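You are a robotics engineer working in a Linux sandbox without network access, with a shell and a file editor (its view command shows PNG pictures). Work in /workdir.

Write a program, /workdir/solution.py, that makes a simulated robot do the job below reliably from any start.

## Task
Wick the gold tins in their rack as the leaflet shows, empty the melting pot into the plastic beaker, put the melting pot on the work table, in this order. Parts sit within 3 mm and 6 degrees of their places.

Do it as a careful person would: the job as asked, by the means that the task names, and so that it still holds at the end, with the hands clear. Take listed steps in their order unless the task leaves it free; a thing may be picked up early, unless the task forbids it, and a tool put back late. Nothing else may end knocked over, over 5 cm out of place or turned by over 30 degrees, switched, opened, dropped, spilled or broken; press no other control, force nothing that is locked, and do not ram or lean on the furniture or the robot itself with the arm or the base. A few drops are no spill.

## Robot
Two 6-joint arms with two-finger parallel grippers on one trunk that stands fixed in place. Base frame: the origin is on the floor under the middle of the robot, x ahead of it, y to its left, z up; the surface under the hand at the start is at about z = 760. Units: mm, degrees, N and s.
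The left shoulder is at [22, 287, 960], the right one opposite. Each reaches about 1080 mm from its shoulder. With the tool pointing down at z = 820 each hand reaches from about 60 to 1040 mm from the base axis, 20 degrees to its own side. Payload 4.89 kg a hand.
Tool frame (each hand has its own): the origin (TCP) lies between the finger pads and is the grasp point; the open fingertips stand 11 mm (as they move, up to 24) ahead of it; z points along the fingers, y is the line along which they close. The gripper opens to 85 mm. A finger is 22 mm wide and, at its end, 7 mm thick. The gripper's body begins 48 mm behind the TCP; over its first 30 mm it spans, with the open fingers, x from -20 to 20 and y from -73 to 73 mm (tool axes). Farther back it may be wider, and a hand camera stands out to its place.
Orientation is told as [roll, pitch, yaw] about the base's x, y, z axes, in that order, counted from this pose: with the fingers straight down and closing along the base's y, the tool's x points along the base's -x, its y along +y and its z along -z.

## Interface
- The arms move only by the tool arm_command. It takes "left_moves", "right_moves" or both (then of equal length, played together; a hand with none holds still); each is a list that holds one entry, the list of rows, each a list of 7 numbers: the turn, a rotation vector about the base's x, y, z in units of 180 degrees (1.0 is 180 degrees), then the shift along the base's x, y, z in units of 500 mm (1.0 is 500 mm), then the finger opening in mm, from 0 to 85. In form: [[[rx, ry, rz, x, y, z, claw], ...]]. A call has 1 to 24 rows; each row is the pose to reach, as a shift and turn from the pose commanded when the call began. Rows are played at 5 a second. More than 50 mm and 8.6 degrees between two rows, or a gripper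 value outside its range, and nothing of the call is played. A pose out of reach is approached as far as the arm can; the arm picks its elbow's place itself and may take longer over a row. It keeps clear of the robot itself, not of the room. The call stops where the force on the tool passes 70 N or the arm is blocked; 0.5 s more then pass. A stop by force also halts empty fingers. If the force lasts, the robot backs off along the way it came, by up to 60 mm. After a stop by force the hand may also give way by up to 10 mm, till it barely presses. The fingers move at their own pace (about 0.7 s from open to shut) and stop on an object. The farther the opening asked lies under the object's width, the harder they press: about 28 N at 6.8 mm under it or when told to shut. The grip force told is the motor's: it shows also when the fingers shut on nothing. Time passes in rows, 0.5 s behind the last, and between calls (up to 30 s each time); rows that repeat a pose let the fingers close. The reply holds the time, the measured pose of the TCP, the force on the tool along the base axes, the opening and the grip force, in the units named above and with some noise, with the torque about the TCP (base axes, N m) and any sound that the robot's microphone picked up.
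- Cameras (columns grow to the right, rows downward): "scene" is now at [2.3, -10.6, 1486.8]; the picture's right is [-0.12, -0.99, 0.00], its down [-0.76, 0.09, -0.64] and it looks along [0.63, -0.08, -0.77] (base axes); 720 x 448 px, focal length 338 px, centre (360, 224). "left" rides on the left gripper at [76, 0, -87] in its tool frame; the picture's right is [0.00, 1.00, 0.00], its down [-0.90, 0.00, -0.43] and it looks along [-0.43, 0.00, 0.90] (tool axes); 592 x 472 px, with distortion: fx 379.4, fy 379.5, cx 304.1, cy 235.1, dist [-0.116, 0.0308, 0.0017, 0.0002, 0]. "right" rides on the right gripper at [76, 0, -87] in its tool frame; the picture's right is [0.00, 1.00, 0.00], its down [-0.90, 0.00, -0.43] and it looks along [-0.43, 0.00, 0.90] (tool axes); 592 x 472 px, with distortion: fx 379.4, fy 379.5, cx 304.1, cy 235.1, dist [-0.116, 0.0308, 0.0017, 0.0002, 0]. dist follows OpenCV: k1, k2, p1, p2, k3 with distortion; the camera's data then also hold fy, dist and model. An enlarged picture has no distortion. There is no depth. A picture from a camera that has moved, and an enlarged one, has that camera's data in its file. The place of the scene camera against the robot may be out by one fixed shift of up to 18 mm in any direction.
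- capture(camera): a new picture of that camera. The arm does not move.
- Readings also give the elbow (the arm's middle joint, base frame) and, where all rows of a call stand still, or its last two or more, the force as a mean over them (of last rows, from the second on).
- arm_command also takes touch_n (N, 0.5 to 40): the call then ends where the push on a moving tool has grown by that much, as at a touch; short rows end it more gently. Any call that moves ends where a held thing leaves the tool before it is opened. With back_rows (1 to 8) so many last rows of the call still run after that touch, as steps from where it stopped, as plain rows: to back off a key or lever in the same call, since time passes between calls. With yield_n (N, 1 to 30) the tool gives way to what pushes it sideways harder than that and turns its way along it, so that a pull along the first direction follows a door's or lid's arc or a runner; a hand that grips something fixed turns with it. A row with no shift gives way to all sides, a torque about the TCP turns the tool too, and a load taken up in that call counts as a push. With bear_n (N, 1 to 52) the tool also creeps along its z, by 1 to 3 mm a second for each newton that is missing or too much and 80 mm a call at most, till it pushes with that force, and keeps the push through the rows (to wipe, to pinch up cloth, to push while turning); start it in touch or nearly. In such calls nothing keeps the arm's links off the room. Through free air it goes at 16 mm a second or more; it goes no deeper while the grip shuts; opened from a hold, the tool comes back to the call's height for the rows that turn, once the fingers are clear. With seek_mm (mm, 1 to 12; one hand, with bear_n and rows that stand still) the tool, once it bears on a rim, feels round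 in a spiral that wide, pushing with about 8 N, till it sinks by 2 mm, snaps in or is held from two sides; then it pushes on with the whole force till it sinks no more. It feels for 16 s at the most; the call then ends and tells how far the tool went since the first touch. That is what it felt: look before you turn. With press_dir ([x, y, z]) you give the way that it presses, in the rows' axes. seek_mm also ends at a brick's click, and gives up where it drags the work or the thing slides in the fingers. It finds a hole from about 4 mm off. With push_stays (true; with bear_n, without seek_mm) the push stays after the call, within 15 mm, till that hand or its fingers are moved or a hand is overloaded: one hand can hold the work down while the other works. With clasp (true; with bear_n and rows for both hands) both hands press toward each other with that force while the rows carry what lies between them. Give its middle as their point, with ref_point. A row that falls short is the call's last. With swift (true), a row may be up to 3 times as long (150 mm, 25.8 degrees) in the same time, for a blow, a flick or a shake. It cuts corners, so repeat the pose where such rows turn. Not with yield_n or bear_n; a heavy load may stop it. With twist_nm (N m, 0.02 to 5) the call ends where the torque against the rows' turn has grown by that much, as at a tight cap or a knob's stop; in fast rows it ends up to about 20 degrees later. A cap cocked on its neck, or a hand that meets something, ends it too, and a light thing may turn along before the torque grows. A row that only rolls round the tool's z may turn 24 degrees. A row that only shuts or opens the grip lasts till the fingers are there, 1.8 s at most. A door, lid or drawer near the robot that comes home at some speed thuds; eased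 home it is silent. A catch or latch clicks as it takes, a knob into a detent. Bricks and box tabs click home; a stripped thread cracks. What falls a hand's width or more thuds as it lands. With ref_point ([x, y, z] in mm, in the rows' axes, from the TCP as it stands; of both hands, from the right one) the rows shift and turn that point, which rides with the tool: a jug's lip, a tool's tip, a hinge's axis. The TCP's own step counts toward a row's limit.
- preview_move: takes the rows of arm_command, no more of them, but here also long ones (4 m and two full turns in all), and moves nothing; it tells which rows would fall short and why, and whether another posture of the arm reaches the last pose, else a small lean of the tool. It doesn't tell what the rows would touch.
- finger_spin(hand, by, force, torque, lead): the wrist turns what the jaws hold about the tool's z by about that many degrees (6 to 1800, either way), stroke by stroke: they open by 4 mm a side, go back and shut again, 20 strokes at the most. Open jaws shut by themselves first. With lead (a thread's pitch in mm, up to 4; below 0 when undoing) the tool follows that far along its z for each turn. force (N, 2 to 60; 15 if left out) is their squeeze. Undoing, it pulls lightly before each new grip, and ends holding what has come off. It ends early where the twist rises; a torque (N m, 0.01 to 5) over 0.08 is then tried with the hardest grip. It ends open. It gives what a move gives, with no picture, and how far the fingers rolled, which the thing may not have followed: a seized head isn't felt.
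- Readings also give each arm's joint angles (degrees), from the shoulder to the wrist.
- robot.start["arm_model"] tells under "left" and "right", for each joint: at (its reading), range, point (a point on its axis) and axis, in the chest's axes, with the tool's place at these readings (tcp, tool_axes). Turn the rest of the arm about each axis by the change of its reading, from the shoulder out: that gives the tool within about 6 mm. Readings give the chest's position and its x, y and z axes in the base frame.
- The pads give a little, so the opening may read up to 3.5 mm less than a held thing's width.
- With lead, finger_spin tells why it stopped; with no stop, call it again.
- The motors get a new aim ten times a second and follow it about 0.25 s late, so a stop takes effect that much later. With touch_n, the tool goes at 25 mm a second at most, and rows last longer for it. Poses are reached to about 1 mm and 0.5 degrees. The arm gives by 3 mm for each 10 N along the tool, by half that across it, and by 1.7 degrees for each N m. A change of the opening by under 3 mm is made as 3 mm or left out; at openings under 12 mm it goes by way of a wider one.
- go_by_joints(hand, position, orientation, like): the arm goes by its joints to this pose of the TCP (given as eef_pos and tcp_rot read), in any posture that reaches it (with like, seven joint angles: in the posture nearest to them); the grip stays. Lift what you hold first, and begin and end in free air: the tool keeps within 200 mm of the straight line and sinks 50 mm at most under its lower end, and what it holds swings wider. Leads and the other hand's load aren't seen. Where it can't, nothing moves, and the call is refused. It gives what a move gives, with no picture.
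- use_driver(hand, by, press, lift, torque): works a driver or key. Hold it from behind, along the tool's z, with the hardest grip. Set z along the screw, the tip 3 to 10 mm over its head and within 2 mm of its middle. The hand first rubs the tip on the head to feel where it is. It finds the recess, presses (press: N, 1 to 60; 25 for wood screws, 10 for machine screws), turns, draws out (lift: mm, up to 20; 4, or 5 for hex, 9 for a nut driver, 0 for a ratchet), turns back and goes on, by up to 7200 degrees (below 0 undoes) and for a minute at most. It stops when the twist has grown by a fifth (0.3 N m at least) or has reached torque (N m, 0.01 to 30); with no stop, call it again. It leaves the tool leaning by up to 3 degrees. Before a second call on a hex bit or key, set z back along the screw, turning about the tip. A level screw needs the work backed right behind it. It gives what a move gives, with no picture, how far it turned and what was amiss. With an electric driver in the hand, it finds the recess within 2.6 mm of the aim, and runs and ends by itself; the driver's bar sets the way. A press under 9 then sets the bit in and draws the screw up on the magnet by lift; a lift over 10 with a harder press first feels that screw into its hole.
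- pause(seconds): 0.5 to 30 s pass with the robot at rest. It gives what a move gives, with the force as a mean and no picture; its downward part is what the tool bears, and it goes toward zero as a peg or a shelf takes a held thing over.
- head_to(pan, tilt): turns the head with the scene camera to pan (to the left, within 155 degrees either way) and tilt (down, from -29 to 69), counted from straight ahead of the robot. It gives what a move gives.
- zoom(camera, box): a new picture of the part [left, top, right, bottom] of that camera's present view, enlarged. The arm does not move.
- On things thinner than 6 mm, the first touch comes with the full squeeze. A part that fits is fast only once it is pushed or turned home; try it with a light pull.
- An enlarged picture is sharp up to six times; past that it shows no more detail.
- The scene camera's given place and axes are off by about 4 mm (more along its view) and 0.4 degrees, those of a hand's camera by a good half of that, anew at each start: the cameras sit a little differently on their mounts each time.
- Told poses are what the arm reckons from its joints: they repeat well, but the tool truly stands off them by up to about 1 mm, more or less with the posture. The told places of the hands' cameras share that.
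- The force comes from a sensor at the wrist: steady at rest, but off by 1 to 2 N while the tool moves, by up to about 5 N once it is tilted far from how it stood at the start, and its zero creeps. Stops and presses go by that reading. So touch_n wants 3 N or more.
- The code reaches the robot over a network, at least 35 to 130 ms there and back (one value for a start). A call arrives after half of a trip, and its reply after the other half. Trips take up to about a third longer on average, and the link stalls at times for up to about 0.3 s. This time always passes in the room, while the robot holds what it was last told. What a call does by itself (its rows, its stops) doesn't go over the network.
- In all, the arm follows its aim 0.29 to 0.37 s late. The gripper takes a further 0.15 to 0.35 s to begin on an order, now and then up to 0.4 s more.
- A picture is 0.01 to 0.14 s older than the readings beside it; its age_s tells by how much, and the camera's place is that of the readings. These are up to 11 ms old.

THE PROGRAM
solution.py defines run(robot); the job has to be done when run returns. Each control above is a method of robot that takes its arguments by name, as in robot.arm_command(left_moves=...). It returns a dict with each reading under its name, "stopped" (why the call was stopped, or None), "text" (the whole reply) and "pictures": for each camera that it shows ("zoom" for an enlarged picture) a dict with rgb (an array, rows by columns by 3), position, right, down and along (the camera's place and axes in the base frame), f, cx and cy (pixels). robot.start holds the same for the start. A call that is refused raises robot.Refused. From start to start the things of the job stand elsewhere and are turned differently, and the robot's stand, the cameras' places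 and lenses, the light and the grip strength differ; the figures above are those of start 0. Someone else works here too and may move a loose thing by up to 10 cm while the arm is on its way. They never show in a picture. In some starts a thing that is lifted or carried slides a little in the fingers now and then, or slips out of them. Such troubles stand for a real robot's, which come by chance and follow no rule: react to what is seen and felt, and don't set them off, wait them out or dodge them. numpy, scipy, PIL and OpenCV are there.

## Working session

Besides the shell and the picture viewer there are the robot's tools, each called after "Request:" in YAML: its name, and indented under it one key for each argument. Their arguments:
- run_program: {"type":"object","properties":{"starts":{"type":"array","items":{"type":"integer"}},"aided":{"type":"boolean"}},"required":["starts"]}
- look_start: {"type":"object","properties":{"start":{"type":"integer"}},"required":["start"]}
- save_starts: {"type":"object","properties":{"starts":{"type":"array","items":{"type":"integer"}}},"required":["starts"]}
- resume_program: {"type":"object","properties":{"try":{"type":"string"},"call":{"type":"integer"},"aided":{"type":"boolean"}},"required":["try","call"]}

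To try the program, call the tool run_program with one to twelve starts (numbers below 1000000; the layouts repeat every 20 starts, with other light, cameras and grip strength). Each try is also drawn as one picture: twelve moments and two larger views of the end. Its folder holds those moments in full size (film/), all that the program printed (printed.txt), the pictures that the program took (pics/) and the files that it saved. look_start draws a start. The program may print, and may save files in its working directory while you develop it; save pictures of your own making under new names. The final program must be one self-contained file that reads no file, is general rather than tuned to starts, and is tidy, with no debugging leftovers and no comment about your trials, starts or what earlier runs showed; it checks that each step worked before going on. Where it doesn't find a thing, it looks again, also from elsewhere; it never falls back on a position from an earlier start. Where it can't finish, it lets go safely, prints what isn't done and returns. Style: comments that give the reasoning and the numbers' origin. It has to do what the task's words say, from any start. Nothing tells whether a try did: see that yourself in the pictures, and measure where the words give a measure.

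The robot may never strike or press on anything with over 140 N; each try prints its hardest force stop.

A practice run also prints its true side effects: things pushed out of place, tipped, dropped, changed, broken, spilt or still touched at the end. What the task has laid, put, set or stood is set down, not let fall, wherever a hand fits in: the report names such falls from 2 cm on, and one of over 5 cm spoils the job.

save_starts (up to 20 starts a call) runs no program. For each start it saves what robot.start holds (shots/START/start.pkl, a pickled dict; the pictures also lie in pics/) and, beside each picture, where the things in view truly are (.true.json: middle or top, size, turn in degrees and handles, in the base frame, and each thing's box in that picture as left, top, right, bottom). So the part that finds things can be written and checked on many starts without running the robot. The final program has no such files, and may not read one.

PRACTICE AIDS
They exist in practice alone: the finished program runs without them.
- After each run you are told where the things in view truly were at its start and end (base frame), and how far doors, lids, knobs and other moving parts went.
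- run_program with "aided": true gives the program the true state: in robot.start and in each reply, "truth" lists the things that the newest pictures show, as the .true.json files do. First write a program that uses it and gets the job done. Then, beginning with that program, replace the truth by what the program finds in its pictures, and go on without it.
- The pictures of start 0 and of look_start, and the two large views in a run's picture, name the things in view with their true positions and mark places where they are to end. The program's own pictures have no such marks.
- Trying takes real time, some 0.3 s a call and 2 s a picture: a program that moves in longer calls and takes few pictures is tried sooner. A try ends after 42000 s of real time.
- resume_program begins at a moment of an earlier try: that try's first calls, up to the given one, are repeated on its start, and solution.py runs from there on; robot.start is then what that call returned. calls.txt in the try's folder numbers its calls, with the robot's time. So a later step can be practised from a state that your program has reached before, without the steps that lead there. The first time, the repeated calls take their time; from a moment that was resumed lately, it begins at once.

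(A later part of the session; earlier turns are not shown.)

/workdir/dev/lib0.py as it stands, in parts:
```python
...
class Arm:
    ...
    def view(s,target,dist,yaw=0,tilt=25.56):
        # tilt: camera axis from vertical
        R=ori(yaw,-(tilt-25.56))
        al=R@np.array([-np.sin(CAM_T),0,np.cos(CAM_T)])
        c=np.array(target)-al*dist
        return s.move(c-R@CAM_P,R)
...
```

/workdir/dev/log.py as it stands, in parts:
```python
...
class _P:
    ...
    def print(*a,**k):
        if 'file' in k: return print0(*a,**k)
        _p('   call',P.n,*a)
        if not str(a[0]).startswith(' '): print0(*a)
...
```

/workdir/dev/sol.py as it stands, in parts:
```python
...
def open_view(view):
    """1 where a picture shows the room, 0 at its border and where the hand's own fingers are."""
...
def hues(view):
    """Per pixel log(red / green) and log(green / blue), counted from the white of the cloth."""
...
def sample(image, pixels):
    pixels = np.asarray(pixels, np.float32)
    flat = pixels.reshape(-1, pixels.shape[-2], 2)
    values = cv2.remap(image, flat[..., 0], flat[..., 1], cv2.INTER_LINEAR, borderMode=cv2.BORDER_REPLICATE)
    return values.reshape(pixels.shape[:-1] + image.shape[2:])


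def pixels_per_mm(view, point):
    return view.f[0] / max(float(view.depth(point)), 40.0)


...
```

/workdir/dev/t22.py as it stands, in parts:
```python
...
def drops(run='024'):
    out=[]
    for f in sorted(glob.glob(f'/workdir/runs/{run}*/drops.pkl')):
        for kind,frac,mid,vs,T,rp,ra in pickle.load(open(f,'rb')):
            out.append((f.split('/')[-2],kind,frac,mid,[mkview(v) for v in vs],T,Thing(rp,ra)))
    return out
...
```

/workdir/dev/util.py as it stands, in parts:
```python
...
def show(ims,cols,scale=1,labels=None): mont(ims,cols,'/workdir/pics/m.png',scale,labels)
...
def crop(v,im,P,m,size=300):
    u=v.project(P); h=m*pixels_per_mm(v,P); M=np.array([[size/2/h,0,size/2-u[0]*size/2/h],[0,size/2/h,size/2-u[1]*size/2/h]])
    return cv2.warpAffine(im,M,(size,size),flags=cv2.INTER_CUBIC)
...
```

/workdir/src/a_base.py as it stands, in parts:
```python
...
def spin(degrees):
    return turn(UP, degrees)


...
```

```bash
cd /workdir && cat src/f_wicking.py src/g_pouring.py
```

```text
# ---------------------------------------------------------------- wicking the tins

HOVER = 70.0  # the hand camera's axis meets the tool's this far ahead of the TCP


class Placer:
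    """One arm bringing the parts of one kind to their seats."""

    def __init__(self, bench, arm, kind):
        self.bench, self.arm, self.kind = bench, arm, kind
        self.held = None  # the part in the hand, in the tool's frame

    def fill(self):
        bench, kind = self.bench, self.kind
        for attempt in range(len(kind.seats) + 10):
            if len(bench.placed[kind]) == len(kind.seats):
                return
            if not bench.loose[kind]:
                bench.search(self.arm, kind, bench.store[kind])
                continue
            thing = min(bench.loose[kind], key=lambda thing: apart(thing.pos, bench.rack.pos))
            # The far seats first, so that nothing is carried over a placed part; but a part on the rack stays near.
            free = sorted((seat for seat in kind.seats if seat not in bench.placed[kind]),
                          key=lambda seat: apart(bench.rack.at(seat), thing.pos))
            seat = free[0 if bench.on_rack(thing.pos) else -1]
            try:
                self.fetch(thing)
                self.put(seat)
                self.inspect(seat)
            except Lost as lost:
                print("  lost", lost, self.arm.pos)
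                self.held = None
                bench.search(self.arm, kind, self.arm.pos)
        raise Trouble(f"only {len(bench.placed[kind])} of the {len(kind.seats)} {kind.name}s are in place")

    # ------------------------------------------------------------ taking a part

    def grasp_pose(self, thing, angles):
        axes = tool_axes(*angles)
        tips = thing.at(self.kind.grip_height * UP) + 11 * abs(axes[2, 0]) * UP  # a leaning fingertip has a lower corner
        return tips - fingertip(self.kind.shut) * axes[:, 2]

    def plan_grasp(self, thing):
        """The yaw and lean with the most room, upright and near the present yaw if that has enough."""
        arm, kind = self.arm, self.kind
        yaws = np.arange(-195, 196, 15) if kind.is_round else thing.yaw + np.arange(-360, 361, 180)
        obstacles, best = self.bench.obstacles(thing), (-np.inf, None, 0)
        for lean in (0, 12, -12, 24, -24):
            for yaw in sorted(yaws, key=lambda yaw: abs(yaw - arm.angles[0])):
                angles, cost = (yaw, lean, 0), 0.2 * abs(lean) + 0.01 * abs(yaw - arm.angles[0])
                if 10 - cost > best[0]:
                    pos = self.grasp_pose(thing, angles)
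                    gap = min(clearance(arm, pos + shift, angles, kind.wide, obstacles)
                              for shift in (0, -HOVER * tool_axes(*angles)[:, 2], HOVER * UP))
                    best = max(best, (min(gap, 10) - cost, angles, gap), key=lambda plan: plan[0])
        if best[2] < 0.5:
            raise Trouble(f"there is no room to grip a {kind.name}")
        return best[1]

    def fetch(self, thing):
        bench, arm, kind = self.bench, self.arm, self.kind
        angles = self.plan_grasp(thing)
        arm.claw = kind.wide
        bench.travel(arm, self.grasp_pose(thing, angles) - HOVER * tool_axes(*angles)[:, 2], angles)
        bench.loose[kind].remove(thing)
        # One picture tells the depth less well than the several that found the part.
        seen = fit(kind.outline, thing, [arm.look(kind.corners(thing), 10)], (3, 3, 0, 0, 0, 0 if kind.is_round else 3))
        if seen.support < 0.45:
            raise Lost(f"a {kind.name} has been moved")
        if not kind.is_round:
            angles = (angles[0] + wrap(seen.yaw - thing.yaw, 180), angles[1], 0)
        pos = self.grasp_pose(seen, angles)
        arm.move(pos - 30 * tool_axes(*angles)[:, 2], angles, step=20.0)
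        if not arm.move(pos, step=4.0, touch_n=4.0):
            arm.grip(kind.shut)
            self.held = seen.seen_from(arm.pos, arm.axes)
            # The pads have centred the part and turned it into their plane.
            self.held.pos[1] = 0
            self.held.axes = turn([1, 0, 0], -np.degrees(np.arcsin(self.held.axes[1, 2]))) @ self.held.axes
        arm.move(pos + HOVER * UP, step=20.0)
        print("  grip", arm.opening, arm.squeeze, np.round(angles))
        if self.held is None or arm.opening < kind.shut + 1:
            raise Lost(f"the fingers missed a {kind.name}")

    def measure_held(self):
        """Measures the part in the hand anew, as it may have slid."""
        arm, kind = self.arm, self.kind
        view = arm.look(kind.corners(self.held.carried_by(arm.pos, arm.axes)), 14).in_hand()
        # A wick shows little but its tab, which tells neither depth nor tilt.
        leeway = {TIN: (3, 1, 3, 1, 5, 0), WICK: (3, 1, 0, 0, 0, 0), BAR: (3, 1, 3, 1, 5, 2)}[kind]
        outline = {TIN: held_tin_outline, WICK: held_tab_outline, BAR: BAR_OUTLINE}[kind]
        best = fit(outline, self.held, [view], leeway)
        if best.support < 0.7:
            slips = [(0, 0)] if kind is WICK else itertools.product((0, 6), (-15, 0, 15))
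            fits = [fit(outline, Thing(self.held.pos + [along, 0, down], turn([0, 1, 0], pitch) @ self.held.axes), [view], leeway)
                    for (down, pitch), along in itertools.product(slips, (-9, -6, -3, 0, 3, 6, 9))]
            best = max([best] + fits, key=lambda thing: thing.support + 0.15 * (thing is best))
        if arm.opening < kind.shut + 1:
            raise Lost(f"a {kind.name} has slipped out")
        if best.support < 0.45:
            raise Trouble(f"the {kind.name} in the hand can't be made out")
        self.held = best

    # ------------------------------------------------------------ seating it

    def pose_for(self, foot, yaw):
        """The tool's pose, near this yaw, that has the held part upright with its foot at a place."""
        axes = spin(yaw - tool_angles(self.held.axes.T, 0)[0]) @ self.held.axes.T
        if not self.kind.is_round:
            axes = spin(wrap(self.bench.rack.yaw - heading(axes @ self.held.axes[:, 0]), 180)) @ axes
        return foot - axes @ self.held.pos, tool_angles(axes, yaw)

    def foot(self):
        return self.arm.pos + self.arm.axes @ self.held.pos

    def plan_put(self, seat):
        """The yaw with the most room at the seat, near the present one if that has enough."""
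        arm, obstacles, plans = self.arm, self.bench.obstacles(), []
        for yaw in np.arange(-195, 196, 15):
            poses = [self.pose_for(self.bench.rack.at(seat) + lift * UP, yaw) for lift in (0, HOVER)]
            gap = min(clearance(arm, *pose, self.kind.wide, obstacles) for pose in poses)
            plans.append((min(gap, 10) - 0.01 * abs(poses[0][1][0] - arm.angles[0]), poses[0][1][0]))
        return max(plans)[1]

    def put(self, seat):
        bench, arm, kind = self.bench, self.arm, self.kind
        # A tin has 0.8 mm of play in its pocket. Felt out, the middle of that play lies this far from where the
        # camera puts it, in the tool's frame.
        allowance, caught = np.array([-0.4, 0.1, 0]) * (kind is TIN), False
        for attempt in range(6):
            yaw, corners = self.plan_put(seat), kind.corners(self.held)
            # Over the pins; higher where the rack has to be looked for.
            above = bench.rack.at(seat) + (PIN_TOP + 14 - seat[2]) * UP
            bench.travel(arm, *self.pose_for(above, yaw), (corners.min(0), corners.max(0)))
            if not bench.measure_rack(arm, corners):
                bench.travel(arm, *self.pose_for(above + 150 * UP, yaw), (corners.min(0), corners.max(0)))
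                bench.measure_rack(arm, corners)
                continue
            axis = self.held.axes[:, 2]
            self.measure_held()
            if caught:
                # The edge that caught was pushed up, so the tin's top now leans to where there is room. Between
                # the pads it can hardly lean; with no lean to see, the other side in that line is tried.
                tipped = np.degrees(self.held.axes[:, 2] - axis) * [1, 2, 0]
                print("  tipped", tipped.round(1))
                allowance += 0.55 * unit(tipped) if np.linalg.norm(tipped) > 0.8 else [0, -np.copysign(0.6 + abs(allowance[1]), allowance[1]), 0]
                caught = False
            place = bench.rack.at(seat) + arm.axes @ allowance * [1, 1, 0]
            if apart(self.foot(), place) > 12:
                continue
            # From this height over its seat on, the part has to be in line.
            entry = {TIN: RACK_TOP - POCKET_FLOOR, WICK: 6.0, BAR: PIN_TOP - PIN_SHOULDER}[kind]
            # The wick's depth in the hand is the least sure, and only the tin's floor can stop it.
            doubt = 8.0 if kind is WICK else 3.0
            touched = (arm.move(*self.pose_for(place + (entry + 12) * UP, yaw), step=5.0, touch_n=4.0)
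                       or arm.sink(self.held.pos, place, entry + np.array([9, 6, 4, 2]), 1.0 if kind.is_round else 0.0))
            before = self.foot() - place
            touched = touched or arm.move(arm.aim_pos - (self.foot()[2] - place[2] + doubt + 1) * UP, step=1.5, touch_n=3.0)
            print("  put", kind.name, "allow", allowance.round(2), "tool", ((before + place - bench.rack.at(seat)) * [1, 1, 0] @ arm.axes).round(2)[:2], ((self.foot() - bench.rack.at(seat)) * [1, 1, 0] @ arm.axes).round(2)[:2], "high", (self.foot() - place)[2].round(1), arm.force, arm.opening, arm.squeeze, arm.angles.round(1), bool(touched))
            high = self.foot()[2] - place[2]
            if kind is WICK and high < doubt:
                # The touch has told how far along the camera's line of sight the tab is.
                sight = self.held.pos - MOUNT
                self.held.pos -= sight * high / (arm.axes @ sight)[2]
            if touched and abs(high) < (1.5 if kind is WICK else doubt):
                arm.grip(kind.wide - 6 * (kind is not WICK))
                self.held = None
                arm.move(arm.pos + HOVER * UP, step=20.0)
                return
            caught = kind is TIN and high > doubt
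            arm.move(arm.pos + (above[2] - self.foot()[2]) * UP, step=10.0)
        raise Trouble(f"a {kind.name} won't go into its place")

    def inspect(self, seat):
        """Sees how the part sits. One picture tells depth poorly, so a doubtful part is left to a search."""
        bench, arm, kind = self.bench, self.arm, self.kind
        bench.travel(arm, *arm.camera_at(bench.rack.at(seat), 220, arm.angles[0], 23))
        bench.measure_rack(arm)
        guess = Thing(bench.rack.at(seat), bench.rack.axes)
        outline, leeway = {TIN: (TIN_RIM, (3, 3, 0, 4, 4, 0)), WICK: (wick_outline, (4, 4, 0, 0, 0, 0)),
                           BAR: (BAR_OUTLINE, (3, 3, 3, 0, 3, 2))}[kind]
        seen = fit(outline, guess, [arm.look(kind.corners(guess), 10)], leeway)
        if seen.support < 0.6 or not bench.seated(kind, seen):
            raise Lost(f"a {kind.name} doesn't sit well")
# ---------------------------------------------------------------- emptying the pot

# The handle is two wires, between which the pot can swing in the fingers. Gripped near the bowl with the tool
# leaning this much, the handle's end comes up against the gripper's body, which stops the swing.
HANDLE_GRIP, HANDLE_LEAN, PAD_MIDDLE = 107.0, 63.0, 4.5
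FULL_ROLL = 88.0  # the bowl's wall is level at about 75 degrees; past 90 the handle would swing free
CARRY_LEVEL = 195.0  # of the pot's rim over the table: its bottom then clears the beaker by 30 mm


class Pourer:
    """The left hand handles the pot, while the right hand's camera keeps an eye on the beaker."""

    def __init__(self, bench):
        self.bench, self.arm = bench, bench.left
        self.held = None  # the pot in the tool's frame
        self.spots = []  # bare places for the pot, with the room round each
        self.watched = None  # how well the beaker shows from where the right hand is

    def look_round(self):
        """Finds room for the pot, and the beaker anew, before the pot is in the hand."""
        bench, arm = self.bench, self.arm
        middle = np.r_[(bench.rack.pos + bench.store[BAR])[:2] / 2 + [120, 0], bench.table[arm]]
        views = []
        for shift in ((0, 0, 0), (0, 150, 0), (60, 300, 0)):
            views += bench.views_of(arm, middle + shift, [(380, -50, 22), (400, -10, 12), (380, 25, 22)])
            grid = Grid(middle + [0, 100, 0], (220, 320), 1.5)
            room = bare_cloth(views, grid, bench.table[arm]) if views else np.zeros(grid.xy.shape[:2])
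            # The pot stands on a base of 45 mm radius.
            self.spots = [spot for spot in best_places(grid, room[None], [0], bench.table[arm], 15, 12) if spot.support > 54]
            if self.spots:
                break
        else:
            raise Trouble("there is no bare place on the table for the pot")
        print("  spots", [(s.pos[:2].round(), round(s.support)) for s in self.spots[:4]])
        bench.park(arm)
        self.watch_beaker()

    def watch_beaker(self):
        bench, arm = self.bench, self.bench.right
        middle = bench.beaker.pos - 30 * UP
        view = bench.find_beaker(arm, bench.views_of(arm, middle, [(360, 10, 30), (360, 60, 35)]), middle, 40)
        self.watched = fit(BEAKER_OUTLINE, bench.beaker, [view], (2, 2, 0, 0, 0, 0), (2.5, 1.2), 0.015).support

    def beaker_stays(self):
        beaker = self.bench.beaker
        view = self.bench.right.look(beaker.pos - 30 * UP, 75)
        seen = fit(BEAKER_OUTLINE, beaker, [view], (2, 2, 0, 0, 0, 0), (2.5, 1.2), 0.015)
        return seen.support > 0.65 * self.watched and apart(seen.pos, beaker.pos) < 3

    def grasp_pose(self, pot):
        angles = (pot.yaw + 180, HANDLE_LEAN, 0)
        return pot.at([-HANDLE_GRIP, 0, HANDLE_LEVEL]) - PAD_MIDDLE * tool_axes(*angles)[:, 2], angles

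    def take(self):
        bench, arm = self.bench, self.arm
        arm.flip(arm.pos, (180, 50, 0))
        for attempt in range(4):
            arm.claw = 55.0
            pos, angles = self.grasp_pose(bench.pot)
            bench.travel(arm, pos + HOVER * UP, angles)
            bench.pot.pos[2] = bench.table[arm] + HOT_PLATE + POT_DEPTH  # one picture would tell the height less well
            pot = fit(POT_OUTLINE, bench.pot, [arm.look()], (3, 3, 0, 0, 0, 2), (5, 2.5, 1.2))
            if pot.support > 0.45:
                pos, angles = self.grasp_pose(pot)
                bench.pot = pot
                arm.move(pos + 25 * UP, angles, step=20.0)
                if not arm.move(pos, step=4.0, touch_n=3.0):
                    arm.grip(0)
                    print("  pot grip", arm.opening, arm.squeeze, arm.pos - pos)
                    if 28 < arm.opening < 40:  # across both wires
                        self.held = pot.seen_from(arm.pos, arm.axes)
                        arm.move(pos + 12 * UP, step=2.0)
                        arm.move(pos + (bench.table[arm] + CARRY_LEVEL - pot.pos[2]) * UP, step=6.0)
                        return self.measure_held()
                    arm.grip(55)
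                arm.move(pos + HOVER * UP, step=10.0)
            bench.find_pot([], bench.pot.pos)
        raise Trouble("the melting pot can't be gripped")

    def measure_held(self):
        """The pot sags in the fingers by a few degrees, and may slide."""
        view = self.arm.look().in_hand()
        pads, best = np.array([0, 0, PAD_MIDDLE]), Thing(self.held.pos)
        for slide, sag in itertools.product((0, 6, 12), (0, 3, 6, -3, 9, 12, 16, 20)):
            swing = turn([0, 1, 0], -sag)
            guess = Thing(pads + swing @ (self.held.at([slide, 0, 0]) - pads), swing @ self.held.axes)
            best = max(best, fit(POT_RIM, guess, [view], (3, 1, 3, 1, 3, 0), (4, 2, 1.2)), key=lambda pot: pot.support)
            if best.support > 0.78:
                break
        print("  pot held", best.pos.round(1), tool_angles(best.axes.T, 180).round(1), best.support, self.arm.opening)
        if best.support < 0.5:
            raise Trouble("the melting pot in the hand can't be made out")
        self.held = best

    def pose_for(self, point, place, yaw, roll=0.0):
        """The tool's pose that has this point of the pot at a place, with the handle level, pointing
        away from the yaw, and the pot rolled about it to the right."""
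        angles = (yaw + 180, tool_angles(self.held.axes.T, 180)[1], -roll)
        return place - tool_axes(*angles) @ self.held.at(point), angles

    def carry(self, pos, angles):
        """Slowly, so that the wax doesn't slop."""
        self.bench.travel(self.arm, pos, angles, without=[self.bench.pot], step=12.0, turn_step=2.5)

    def pour_pose(self, yaw, roll):
        """The lip stays 10 mm short of the beaker's middle, as the stream arches, and sinks as the bowl's
        bottom swings clear of the beaker."""
        side = np.copysign(1, roll)
        lip = self.bench.beaker.pos + spin(yaw) @ [0, 10 * side, np.interp(abs(roll), [0, 40, 60, 80], [80, 45, 28, 22])]
        return self.pose_for([0, -POT_LIP * side, 0], lip, yaw, roll)

    def plan_pour(self):
        """The yaw and the side with the most room; rather to the right, where the right camera sees past the pot."""
        obstacles, plans = self.bench.obstacles(self.bench.pot, self.bench.beaker), []
        for side, yaw in itertools.product((1, -1), np.arange(-50, 31, 10)):
            gap = min(clearance(self.arm, *self.pour_pose(yaw, side * roll), 40, obstacles) for roll in (1, 30, 60, FULL_ROLL))
            plans.append((min(gap, 25) + 8 * side - 0.1 * abs(yaw - self.bench.pot.yaw), gap, yaw, side))
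        print("  pour plan", max(plans))
        if max(plans)[1] < 5:
            raise Trouble("there is no room to pour")
        return max(plans)[2:]

    def roll(self, yaw, side, first, last, step):
        rolls = np.linspace(first, last, int(abs(last - first) / step) + 2)[1:]
        stopped = self.arm.follow([self.pour_pose(yaw, side * roll) for roll in rolls])
        if stopped:
            raise Trouble(f"the pour was stopped: {stopped}")

    def empty(self):
        bench, arm = self.bench, self.arm
        home = arm.aim_pos, arm.angles
        for attempt in range(4):
            yaw, side = self.plan_pour()
            pos, angles = self.pour_pose(yaw, side * 0.1)
            self.carry(np.r_[pos[:2], home[0][2]], angles)
            self.measure_held()
            arm.move(*self.pour_pose(yaw, side * 0.1), step=6.0, turn_step=2.0)
            if self.beaker_stays():
                self.roll(yaw, side, 0.1, 20, 2.0)  # no wax runs yet
                if self.beaker_stays():
                    break
                self.roll(yaw, side, 20, 0.1, 2.0)
            arm.move(np.r_[arm.aim_pos[:2], home[0][2]], step=6.0)
            self.carry(*home)
            self.watch_beaker()
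        else:
            raise Trouble("the beaker doesn't stay in its place")
        self.roll(yaw, side, 20, FULL_ROLL, 0.7)
        arm.weigh()
        bench.robot.pause(seconds=4)
        arm.look(); bench.right.look()
        self.roll(yaw, side, FULL_ROLL, 0.1, 3.0)
        arm.move(np.r_[arm.aim_pos[:2], home[0][2]], step=10.0)
        self.measure_held()

    def set_down(self):
        bench, arm = self.bench, self.arm
        bench.park(bench.right)
        obstacles, plans = bench.obstacles(bench.pot), []
        for spot, yaw in itertools.product(self.spots, np.arange(-80, 61, 10)):
            bowl = np.min(apart(obstacles, spot.pos) - obstacles[:, 3]) - POT_RADIUS
            if bowl > 0:
                poses = [self.pose_for([0, 0, -POT_DEPTH], spot.pos + lift * UP, yaw) for lift in (0, CARRY_LEVEL - POT_DEPTH)]
                gap = min(clearance(arm, *pose, 55, obstacles) for pose in poses)
                plans.append((min(gap, 20) + min(spot.support, 72) - 0.05 * abs(yaw), gap, yaw, spot))
        plans = [plan for plan in plans if plan[1] > 4]
        if not plans:
            raise Trouble("there is no room to set the pot down")
        _, gap, yaw, spot = max(plans, key=lambda plan: plan[0])
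        print("  set plan", gap, yaw, spot.pos, spot.support)
        self.carry(*self.pose_for([0, 0, 0], spot.pos + CARRY_LEVEL * UP, yaw))
        self.measure_held()
        self.lower(spot.pos, yaw)
        view = arm.look()
        pot = fit(POT_OUTLINE, Thing(spot.pos + POT_DEPTH * UP, spin(yaw)), [view], (5, 5, 1, 3, 3, 3), (5, 2.5, 1.2))
        bench.pot = pot
        if pot.support < 0.4 or pot.tilt > 4:
            raise Trouble("the melting pot doesn't stand flat on the table")
        bench.park(arm)

    def lower(self, place, yaw):
        """Lowers the pot until what is under it bears its weight (2.5 N when empty), lets go and rises."""
        arm = self.arm
        arm.move(*self.pose_for([0, 0, -POT_DEPTH], place + 12 * UP, yaw), step=10.0, touch_n=8.0)
        hanging = arm.weigh()
        for depth in (0, 3, 6, 9, 12):
            touched = arm.move(*self.pose_for([0, 0, -POT_DEPTH], place - depth * UP, yaw), step=1.5, touch_n=3.0)
            w = arm.weigh()
            print("  lower", depth, touched, w - hanging, arm.pos)
            if touched or w > hanging + 1.2:
                break
        arm.grip(55)
        self.held = None
        arm.move(arm.pos + HOVER * UP, step=8.0)


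def run(robot):
    bench = Bench(robot)
    bench.survey_left()
    Placer(bench, bench.left, TIN).fill()
    bench.park(bench.left)
    bench.survey_right()
    Placer(bench, bench.right, WICK).fill()
    Placer(bench, bench.right, BAR).fill()
    for seat in BAR.seats:
        side = bench.rack.yaw + (-90 if seat[1] > 0 else 90)
        for v in bench.views_of(bench.right, bench.rack.at(seat) - 5 * UP, [(220, wrap(side), 30)], 55):
            for p in POCKETS:
                if p[1] == seat[1]:
                    fit(wick_outline, Thing(bench.rack.at(p + UP)), [v], (3, 3, 0, 0, 0, 0))
    bench.park(bench.right)
    pourer = Pourer(bench)
    pourer.look_round()
    pourer.take()
    pourer.empty()
    pourer.set_down()
```

```bash
cd /workdir && cat dev/log.py dev/util.py dev/t22.py dev/t23.py dev/exp5.py dev/ed.py build.sh dev/rep.sh tab.py
```

```text
# ---- dev logging
import pickle as _pk, sys as _sys, traceback as _tb
np.set_printoptions(suppress=True); _LOG=[]; _run=run; _fit=fit; _out=open('dev.txt','w')
def _p(*a): print(*a,file=_out,flush=True)
print0=print
def _vd(v): return {k:x for k,x in v.__dict__.items() if k!='cache'}
_T=[0]
def fit(outline,guess,views,*a,**k):
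    r=_fit(outline,guess,views,*a,**k); who=_sys._getframe(1).f_code.co_name
    name=outline.__name__ if callable(outline) else next((n for n,x in globals().items() if x is outline),'?')
    _LOG.append((who,name,[_vd(v) for v in views],guess.__dict__.copy(),r.__dict__.copy()))
    if who not in('<listcomp>','<genexpr>','fit_beaker') and not(who=='measure' and a[0][3]): _p(len(_LOG)-1,'t%.0f'%_T[0],who,name,r.pos.round(2),'d',(r.pos-guess.pos).round(2),'rot',np.degrees(Rotation.from_matrix(r.axes@guess.axes.T).as_rotvec()).round(1),'s%.2f'%r.support)
    return r
_MOVES=[]; _follow=Arm.follow
def _f(s,poses,**k):
    try: return _follow(s,poses,**k)
    finally: _MOVES.append((_sys._getframe(2).f_code.co_name,s.name,_T[0],np.array(poses[-1][0]),np.array(poses[-1][1]),s.pos,s.axes,s.joints,s.force,s.opening,s.squeeze,k))
Arm.follow=_f
class _P:
    def __init__(s,r): s.r=r; s.n=0
    def __getattr__(s,n):
        f=getattr(s.r,n)
        if n in('start','Refused'): return f
        def g(**k):
            r=f(**k); s.n+=1; _T[0]=r.get('time',_T[0])
            if r.get('stopped') and 'as much as was asked' not in r['stopped']: _p('   call',s.n,'t%.0f'%_T[0],'STOP',r['stopped'][:200])
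            snd=[l for l in r.get('text','').split('\n') if 'sound' in l.lower() or 'hear' in l.lower()]
            if snd: _p('   call',s.n,snd)
            return r
        return g
def run(robot):
    global print
    P=_P(robot)
    def print(*a,**k):
        if 'file' in k: return print0(*a,**k)
        _p('   call',P.n,*a)
        if not str(a[0]).startswith(' '): print0(*a)
    try: _run(P)
    except Exception: _p(_tb.format_exc()); print0(_tb.format_exc()[-100:])
    _pk.dump(_LOG,open('fits.pkl','wb')); _pk.dump(_MOVES,open('moves.pkl','wb'))
import pickle,glob,numpy as np,cv2,sol
from sol import *
from mont import mont
np.set_printoptions(precision=2,suppress=True,linewidth=170)
def mkview(d):
    v=View.__new__(View); v.__dict__.update(d); v.cache={}; return v
def loadlog(f):
    log,T=pickle.load(open(f,'rb'))
    return {k:[mkview(d) for d in v] for k,v in log.items()},T
def tr(T,n): return [t for k,t in T.items() if k[0]==n]
def show(ims,cols,scale=1,labels=None): mont(ims,cols,'/workdir/pics/m.png',scale,labels)
def dots(v,P,im=None,col=(255,0,255),r=12):
    im=v.rgb.copy() if im is None else im
    for u in v.project(np.reshape(P,(-1,3))): cv2.circle(im,tuple(np.clip(u*16,-1e5,1e5).round().astype(int).tolist()),r,col,-1,cv2.LINE_AA,4)
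    return im
def data():
    return {s:({k:[mkview(d) for d in v] for k,v in l.items()},T) for s,(l,T) in pickle.load(open('/workdir/dev/data.pkl','rb')).items()}
def over(v,th,outline,im=None,r=12,col=(255,0,255)):
    rows=outline((v.eye-th.pos)@th.axes) if callable(outline) else outline
    return dots(v,th.at(rows[:,:3]),im,col,r)
def crop(v,im,P,m,size=300):
    u=v.project(P); h=m*pixels_per_mm(v,P); M=np.array([[size/2/h,0,size/2-u[0]*size/2/h],[0,size/2/h,size/2-u[1]*size/2/h]])
    return cv2.warpAffine(im,M,(size,size),flags=cv2.INTER_CUBIC)
def resid(v,th,outline,reach=1.0,faint=.03):
    rows=outline((v.eye-th.pos)@th.axes) if callable(outline) else outline
    P=th.at(rows[:,:3]); e,a,vis,f=edges_near(v,P,rows[:,3:6]@th.axes.T,rows[:,6],reach,faint)
    r=((e-v.project(P))*a).sum(1)/pixels_per_mm(v,th.pos); r[~f]=np.nan; return rows,r
def fits(run):
    out=[]
    for who,name,vs,g,r in pickle.load(open(glob.glob(f'/workdir/runs/{run}/fits.pkl')[0],'rb')):
        G,R=Thing.__new__(Thing),Thing.__new__(Thing); G.__dict__=g; R.__dict__=r
        out.append((who,getattr(sol,name,None),[mkview(v) for v in vs],G,R))
    return out
def showfits(run,idx,cols=3,scale=1,r=14,mask=False,gain=1):
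    F=fits(run); ims=[]
    for i in idx:
        who,o,vs,g,t=F[i]
        for v in vs[:2]:
            im=np.clip(v.rgb*float(gain),0,255).astype(np.uint8)
            if mask: im[cv2.Canny((open_view(v)*255).astype(np.uint8),50,100)>0]=(0,255,0)
            ims.append(over(v,t,o,im,r=r))
    show(ims,cols,scale)
from util import *
def drops(run='024'):
    out=[]
    for f in sorted(glob.glob(f'/workdir/runs/{run}*/drops.pkl')):
        for kind,frac,mid,vs,T,rp,ra in pickle.load(open(f,'rb')):
            out.append((f.split('/')[-2],kind,frac,mid,[mkview(v) for v in vs],T,Thing(rp,ra)))
    return out
if __name__=='__main__':
    D=drops(); print(D[0][5][0] if isinstance(D[0][5],list) else D[0][5].keys())
    for i,(run,kind,frac,mid,vs,T,rack) in enumerate(D): print(i,run[-2:],kind,round(frac,2),mid.round(),len(vs),end=' | ')
from t22 import *
import sys,time
K={'tin':(TIN,fallen_tins),'wick':(WICK,fallen_wicks),'bar':(BAR,fallen_bars)}
def tthing(t,kind):
    return Thing(np.array(t['centre'])-kind.half_size[2]*UP,spin(t['yaw']))
def test(run,name,ids=None):
    kind,fn=K[name]; D=drops(run); ims=[]
    for i,(r,k,frac,mid,vs,T,rack) in enumerate(D):
        if k!=name or (ids and i not in ids): continue
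        c=[t for t in T if k in t['name'].split()[-1]]
        odd=[t for t in c if t['tilt']>2 and apart(t['centre'],mid)<110]
        if not odd and not ids: continue
        t0=time.time()
        for v in vs:
            for t in c:
                if t not in odd and kind is not WICK and t['tilt']<3: blank(open_view(v),v,kind.corners(tthing(t,kind)))
        G=fn(vs,mid,115,760.); t1=time.time()
        R=[fit(kind.outline,g,vs,(4,4,4,10,10,10),(5,2.5,1.2,.8)) for g in G]
        for x in R: x.pos0=x.pos; x.mid=x.at(kind.half_size[2]*UP)
        out=[]
        for x in sorted(R,key=lambda x:-x.support):
            if all(np.linalg.norm(x.mid-y.mid)>12 for y in out): out.append(x)
        print(i,'%.1f+%.1fs'%(t1-t0,time.time()-t1),[(t['centre'],t['tilt']) for t in odd],'->',[(x.mid.round(0).tolist(),round(x.tilt),round(x.support,2)) for x in out[:3]])
if __name__=='__main__':
    test(sys.argv[1],sys.argv[2],[int(a) for a in sys.argv[3:]])


import pickle
def run(robot):
    bench = Bench(robot); rng=np.random.default_rng(int(abs(robot.start['left_eef_pos'][0]*10)))
    bench.survey_left()
    D=[]
    def drop(arm,kind,frac,seat):
        p=Placer(bench,arm,kind); p.fetch(min(bench.loose[kind],key=lambda t:apart(t.pos,bench.rack.pos)))
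        goal,angles=p.pose_for(bench.rack.at(seat)+(PIN_TOP+14-seat[2])*UP,arm.angles[0])
        arm.move(np.r_[arm.aim_pos[:2],max(goal[2],arm.aim_pos[2])]); a=arm.aim_pos; way=unit((goal-a)*[1,1,0]); at=a+frac*(goal-a)*[1,1,0]
        moving=0<frac<1
        arm.move(at-moving*30*way); arm.claw=kind.wide
        with contextlib.suppress(Lost):
            if moving: arm.move(at+50*way,step=16.)
            else: arm.grip(kind.wide)
        arm.claw=85.; mid=np.r_[at[:2],bench.table[arm]+10]
        views=bench.views_of(arm,mid,[(330,y,s) for y,s in ((-100,38),(-50,38),(0,25),(60,20))],125)
        T=robot.capture(camera=arm.name).get('truth')
        D.append((kind.name,frac,mid,[{k:x for k,x in v.__dict__.items() if k!='cache'} for v in views],T,bench.rack.pos,bench.rack.axes))
        pickle.dump(D,open('drops.pkl','wb'))
    if MODE(robot)==0:
        for k,f in enumerate(rng.permutation([rng.uniform(.15,.45),rng.uniform(.45,.7),rng.uniform(.7,.95),1])):
            with contextlib.suppress(Trouble,ValueError): drop(bench.left,TIN,f,TIN.seats[k])
        return
    Placer(bench, bench.left, TIN).fill()
    bench.park(bench.left)
    bench.survey_right()
    for k,f in enumerate(rng.permutation([0,rng.uniform(.2,.6),rng.uniform(.6,.95),1])):
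        with contextlib.suppress(Trouble,ValueError): drop(bench.right,WICK,f,WICK.seats[k])
    for k,f in enumerate(rng.permutation([rng.uniform(0,.5),rng.uniform(.5,1)])):
        with contextlib.suppress(Trouble,ValueError): drop(bench.right,BAR,f,BAR.seats[k])
MODE=lambda robot: 0
def sub(f,a,b,n=1):
    p='/workdir/src/'+f; s=open(p).read(); assert s.count(a)>=1,(f,a); assert n==0 or s.count(a)==n,(s.count(a),a); open(p,'w').write(s.replace(a,b))
def between(f,a,b,new):
    p='/workdir/src/'+f; s=open(p).read(); i=s.index(a); j=s.index(b,i) if b else len(s); open(p,'w').write(s[:i]+new+s[j:])
#!/bin/bash
cd /workdir; python3 - "$@" <<'P'
import glob,sys
s='\n\n'.join(open(f).read() for f in sorted(glob.glob('src/*.py')))
open('dev/sol.py','w').write(s)
open('solution.py','w').write(s+''.join(open(f).read() for f in sys.argv[1:]))
P
#!/bin/bash
# rep.sh RUN pattern [n]
for d in /workdir/runs/$1*; do echo "== $(basename $d)"; grep -E "$2" $d/dev.txt | cut -c1-${4:-170} | sed -E 's/ +/ /g; s/\[ /[/g' | head -${3:-60}; done
import json,pickle,sys
for s in map(int,sys.argv[1:]):
    T={}
    for c in ['scene','left','right']:
        for t in json.load(open(f'shots/{s}/pics/000_{c}.true.json'))['things']:
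            T[(t['name'],tuple(t.get('centre',t.get('top'))))]=t
    st=pickle.load(open(f'shots/{s}/start.pkl','rb'))
    print('=====',s,st['left_eef_pos'],st['right_eef_pos'],st['head pan, tilt'],st['pictures']['scene']['f'],st['pictures']['left']['f'])
    for k,t in sorted(T.items()):
        print('  ',k[0],k[1],t.get('size'),t.get('yaw'),t.get('handles',''))
```

View /workdir/start0/pics/000_scene.png

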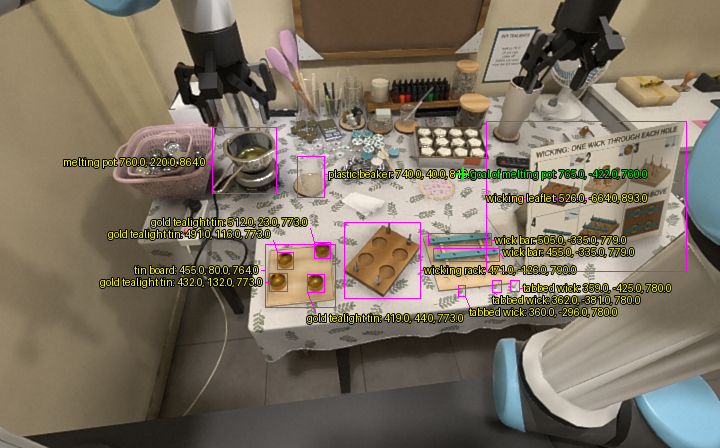

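```bash
cd /workdir/dev && cat > t24.py <<'E'
from t22 import *
D=drops('024'); ims=[]
for i in (1,11,12,18):
    r,k,frac,mid,vs,T,rack=D[i]
    odd=[t for t in T if 'wick' in t['name'].split()[-1] and t['tilt']>20]
    print(i,odd)
    for v in vs[:4]:
        ims.append(crop(v,v.rgb,np.array(odd[0]['centre'],float),45,300))
    ims+= [np.zeros((300,300,3),np.uint8)]*(4-len(vs[:4]))
show(ims,4)
E
python3 t24.py; cd ..; python3 tab.py 0
```

```text
1 [{'name': 'tabbed wick', 'centre': [390.0, -67.0, 792.0], 'size': [15.0, 15.0, 40.0], 'yaw': -82.0, 'tilt': 76, 'foot_top_z': [777.0, 807.0]}]
11 [{'name': 'tabbed wick', 'centre': [471.0, -11.0, 774.0], 'size': [15.0, 15.0, 40.0], 'yaw': 81.0, 'tilt': 131, 'foot_top_z': [754.0, 793.0]}]
12 [{'name': 'tabbed wick', 'centre': [390.0, -17.0, 764.0], 'size': [15.0, 15.0, 40.0], 'yaw': -177.0, 'tilt': 100, 'foot_top_z': [752.0, 777.0]}, {'name': 'tabbed wick', 'centre': [471.0, -11.0, 774.0], 'size': [15.0, 15.0, 40.0], 'yaw': 81.0, 'tilt': 131, 'foot_top_z': [754.0, 793.0]}]
18 [{'name': 'tabbed wick', 'centre': [488.0, 43.0, 784.0], 'size': [15.0, 15.0, 40.0], 'yaw': -75.0, 'tilt': 101, 'foot_top_z': [770.0, 798.0]}]
===== 0 [542.7, 140.2, 1144.5] [557.6, -435.8, 1165.2] [-6.8, 50.4] 337.7 379.4
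   gold tealight tin (419.0, 44.0, 773.0) [38.0, 38.0, 19.0] -90.0 
   gold tealight tin (432.0, 132.0, 773.0) [38.0, 38.0, 19.0] -157.0 
   gold tealight tin (491.0, 116.0, 773.0) [38.0, 38.0, 19.0] -90.0 
   gold tealight tin (512.0, 23.0, 773.0) [38.0, 38.0, 19.0] -125.0 
   melting pot (760.0, 220.0, 864.0) [124.0, 289.0, 65.0] -110.0 [[680.0, 249.0, 891.0]]
   plastic beaker (740.0, 40.0, 816.0) [73.0, 71.0, 91.0] 63.0 
   tabbed wick (359.0, -425.0, 780.0) [15.0, 15.0, 40.0] -7.0 
   tabbed wick (360.0, -296.0, 780.0) [15.0, 15.0, 40.0] 105.0 
   tabbed wick (362.0, -381.0, 780.0) [15.0, 15.0, 40.0] 40.0 
   tabbed wick (540.0, -317.0, 780.0) [15.0, 15.0, 40.0] -88.0 
   tin board (455.0, 80.0, 764.0) [160.0, 160.0, 8.0] -90.0 
   wick bar (455.0, -335.0, 779.0) [164.0, 16.0, 8.0] -90.0 
   wick bar (505.0, -335.0, 779.0) [164.0, 16.0, 8.0] -90.0 
   wicking leaflet (526.0, -664.0, 893.0) [420.0, 193.0, 265.0] -81.0 
   wicking rack (471.0, -126.0, 790.0) [172.0, 116.0, 61.0] 137.0 
   work table (765.0, -422.0, 760.0) [1225.0, 870.0] -90.0 
```

View /workdir/pics/m.png

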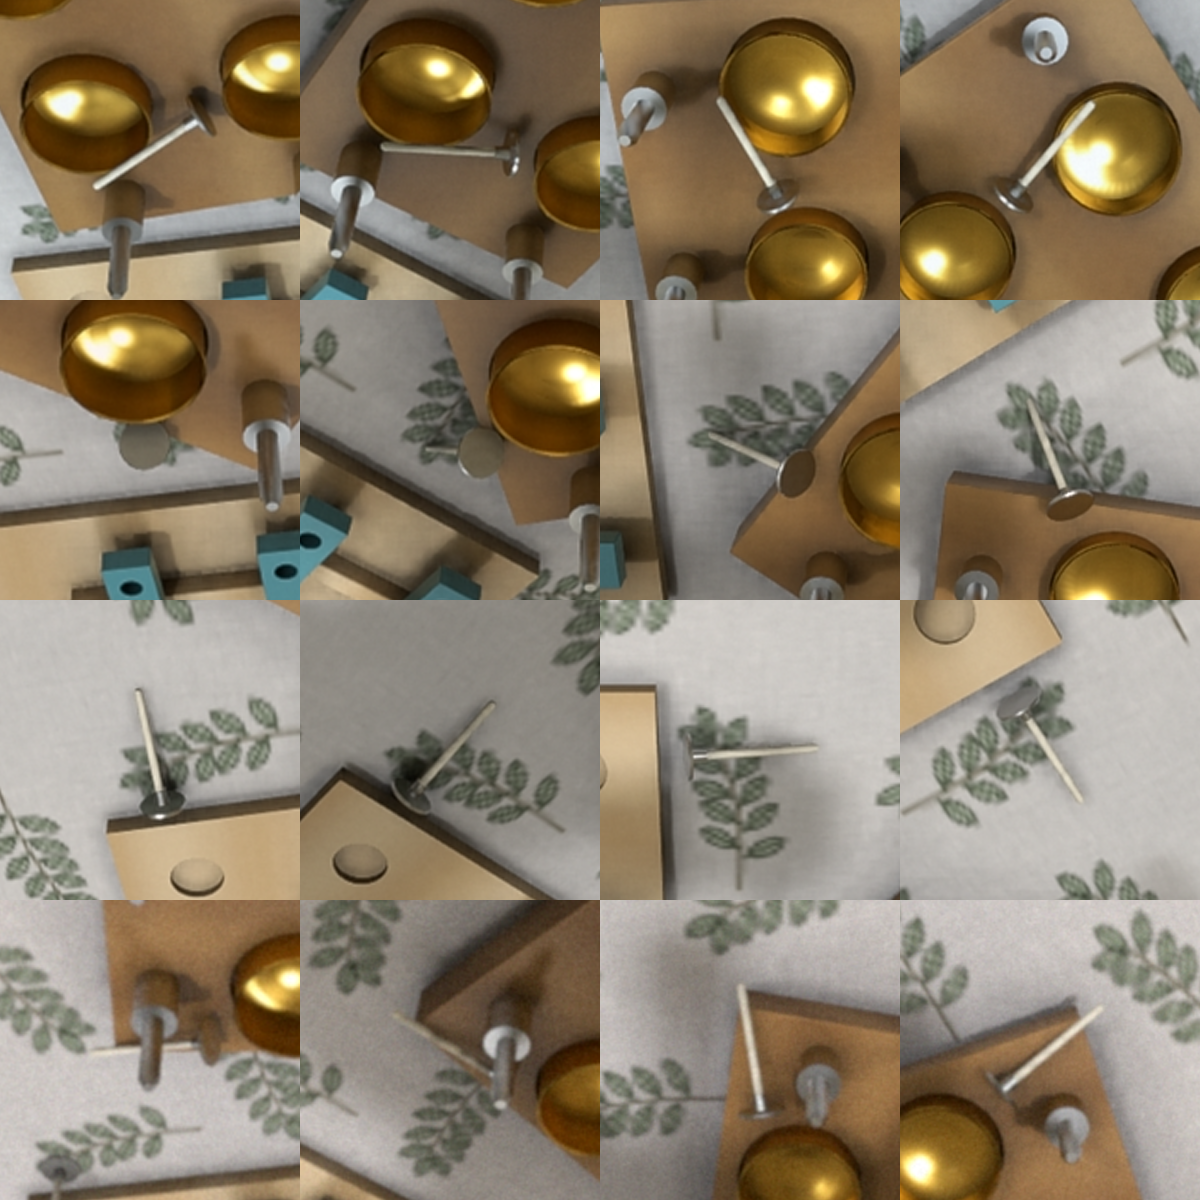

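```bash
cd /workdir/dev && cat > t25.py <<'E'
from t22 import *
D=drops('024'); ims=[]
# hand-read tip and neck pixels in the montage's crops
pts={1:[((95,186),(185,124)),((382,147),(500,155)),((720,98),(768,185)),((1090,103),(1025,182))],
     11:[None,None,((710,435),(778,465)),((1033,400),(1060,485))],
     12:[((138,690),(158,790)),((492,703),(425,783)),((818,748),(708,754)),((1080,800),(1033,727))],
     18:[None,None,((741,985),(758,1100)),((1100,1007),(1010,1080))]}
for row,i in enumerate((1,11,12,18)):
    r,k,frac,mid,vs,T,rack=D[i]
    c=np.array([t for t in T if 'wick' in t['name'].split()[-1] and t['tilt']>20][0]['centre'],float)
    for col,v in enumerate(vs):
        if pts[i][col] is None: continue
        a,b=np.array(pts[i][col],float)-[300*col,300*row]
        h=crop(v,hues(v),c,45,300); g=crop(v,v.rgb.astype(np.float32),c,45,300)
        P=a+np.linspace(.15,.85,20)[:,None]*(b-a)
        white=np.percentile(v.rgb[...,1],80)
        print(i,col,round(pixels_per_mm(v,c),2),np.median(sample(h,P[None])[0],0),np.std(sample(h,P[None])[0],0),np.median(sample(g,P[None])[0],0),white)
E
python3 t25.py
```

```text
1 0 1.77 [0.03 0.07] [0.01 0.01] [193.03 193.36 180.33] 182.0
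1 1 1.88 [0.05 0.13] [0. 0.] [155.25 151.11 134.19] 196.0
1 2 2.01 [0.03 0.08] [0. 0.] [219.45 218.33 203.04] 203.0
1 3 2.04 [0.03 0.08] [0.   0.01] [218.81 218.62 202.29] 190.0
11 2 1.88 [0.01 0.06] [0.   0.01] [161.59 156.61 141.08] 173.0
11 3 1.95 [0.01 0.06] [0. 0.] [196.45 190.11 173.14] 193.0
12 0 1.79 [0.01 0.06] [0. 0.] [222.13 215.46 196.73] 172.0
12 1 1.82 [0.02 0.09] [0.   0.01] [150.3  144.7  125.39] 145.0
12 2 1.82 [0.02 0.07] [0. 0.] [192.62 185.97 168.16] 181.0
12 3 1.79 [0.01 0.06] [0. 0.] [223.44 216.71 197.51] 177.0
18 2 1.94 [0.02 0.08] [0.01 0.01] [216.9  206.14 187.59] 189.0
18 3 1.96 [0.02 0.07] [0.   0.01] [222.81 213.61 194.42] 192.0
```

```bash
cd /workdir/dev && cat > t26.py <<'E'
from t22 import *
import time
def cream_rods(view, scale):
    light = np.log(cv2.GaussianBlur(view.rgb[..., 1].astype(np.float32), (0, 0), 0.8) + 6)
    image = np.dstack([light - np.percentile(light, 80), 4 * hues(view)])
    pixels = np.stack(np.meshgrid(*[np.arange(n) for n in view.size]), -1)
    best = 0
    for way in range(0, 180, 10):
        along, across = spin(way)[:2, :2].T * scale
        middle = np.mean([sample(image, pixels + mm * along) for mm in np.arange(-6, 6.1, 1.5)], 0)
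        left, right = (middle - sample(middle, pixels + mm * across) for mm in (-2.6, 2.6))
        ridge = np.sqrt(np.maximum((left * right).sum(-1), 0))
        cream = cv2.inRange(middle, (-0.5, -0.06, 0.14), (1, 0.28, 0.62)) / 255
        best = np.maximum(best, cream * ridge / (ridge + 0.12))
    return best.astype(np.float32)
if __name__=='__main__':
    D=drops('024'); ims=[]
    for i in (1,11,12,18):
        r,k,frac,mid,vs,T,rack=D[i]
        for v in vs[1:4]:
            t=time.time(); m=cream_rods(v,pixels_per_mm(v,mid))*open_view(v)
            ims.append(np.dstack([np.maximum(v.rgb[...,0]//3,m*255),v.rgb[...,1]//3+m*150,v.rgb[...,2]//3]).astype(np.uint8))
    print(time.time()-t)
    show(ims,3,.75)
E
python3 t26.py
```

```text
1.0420453548431396
```

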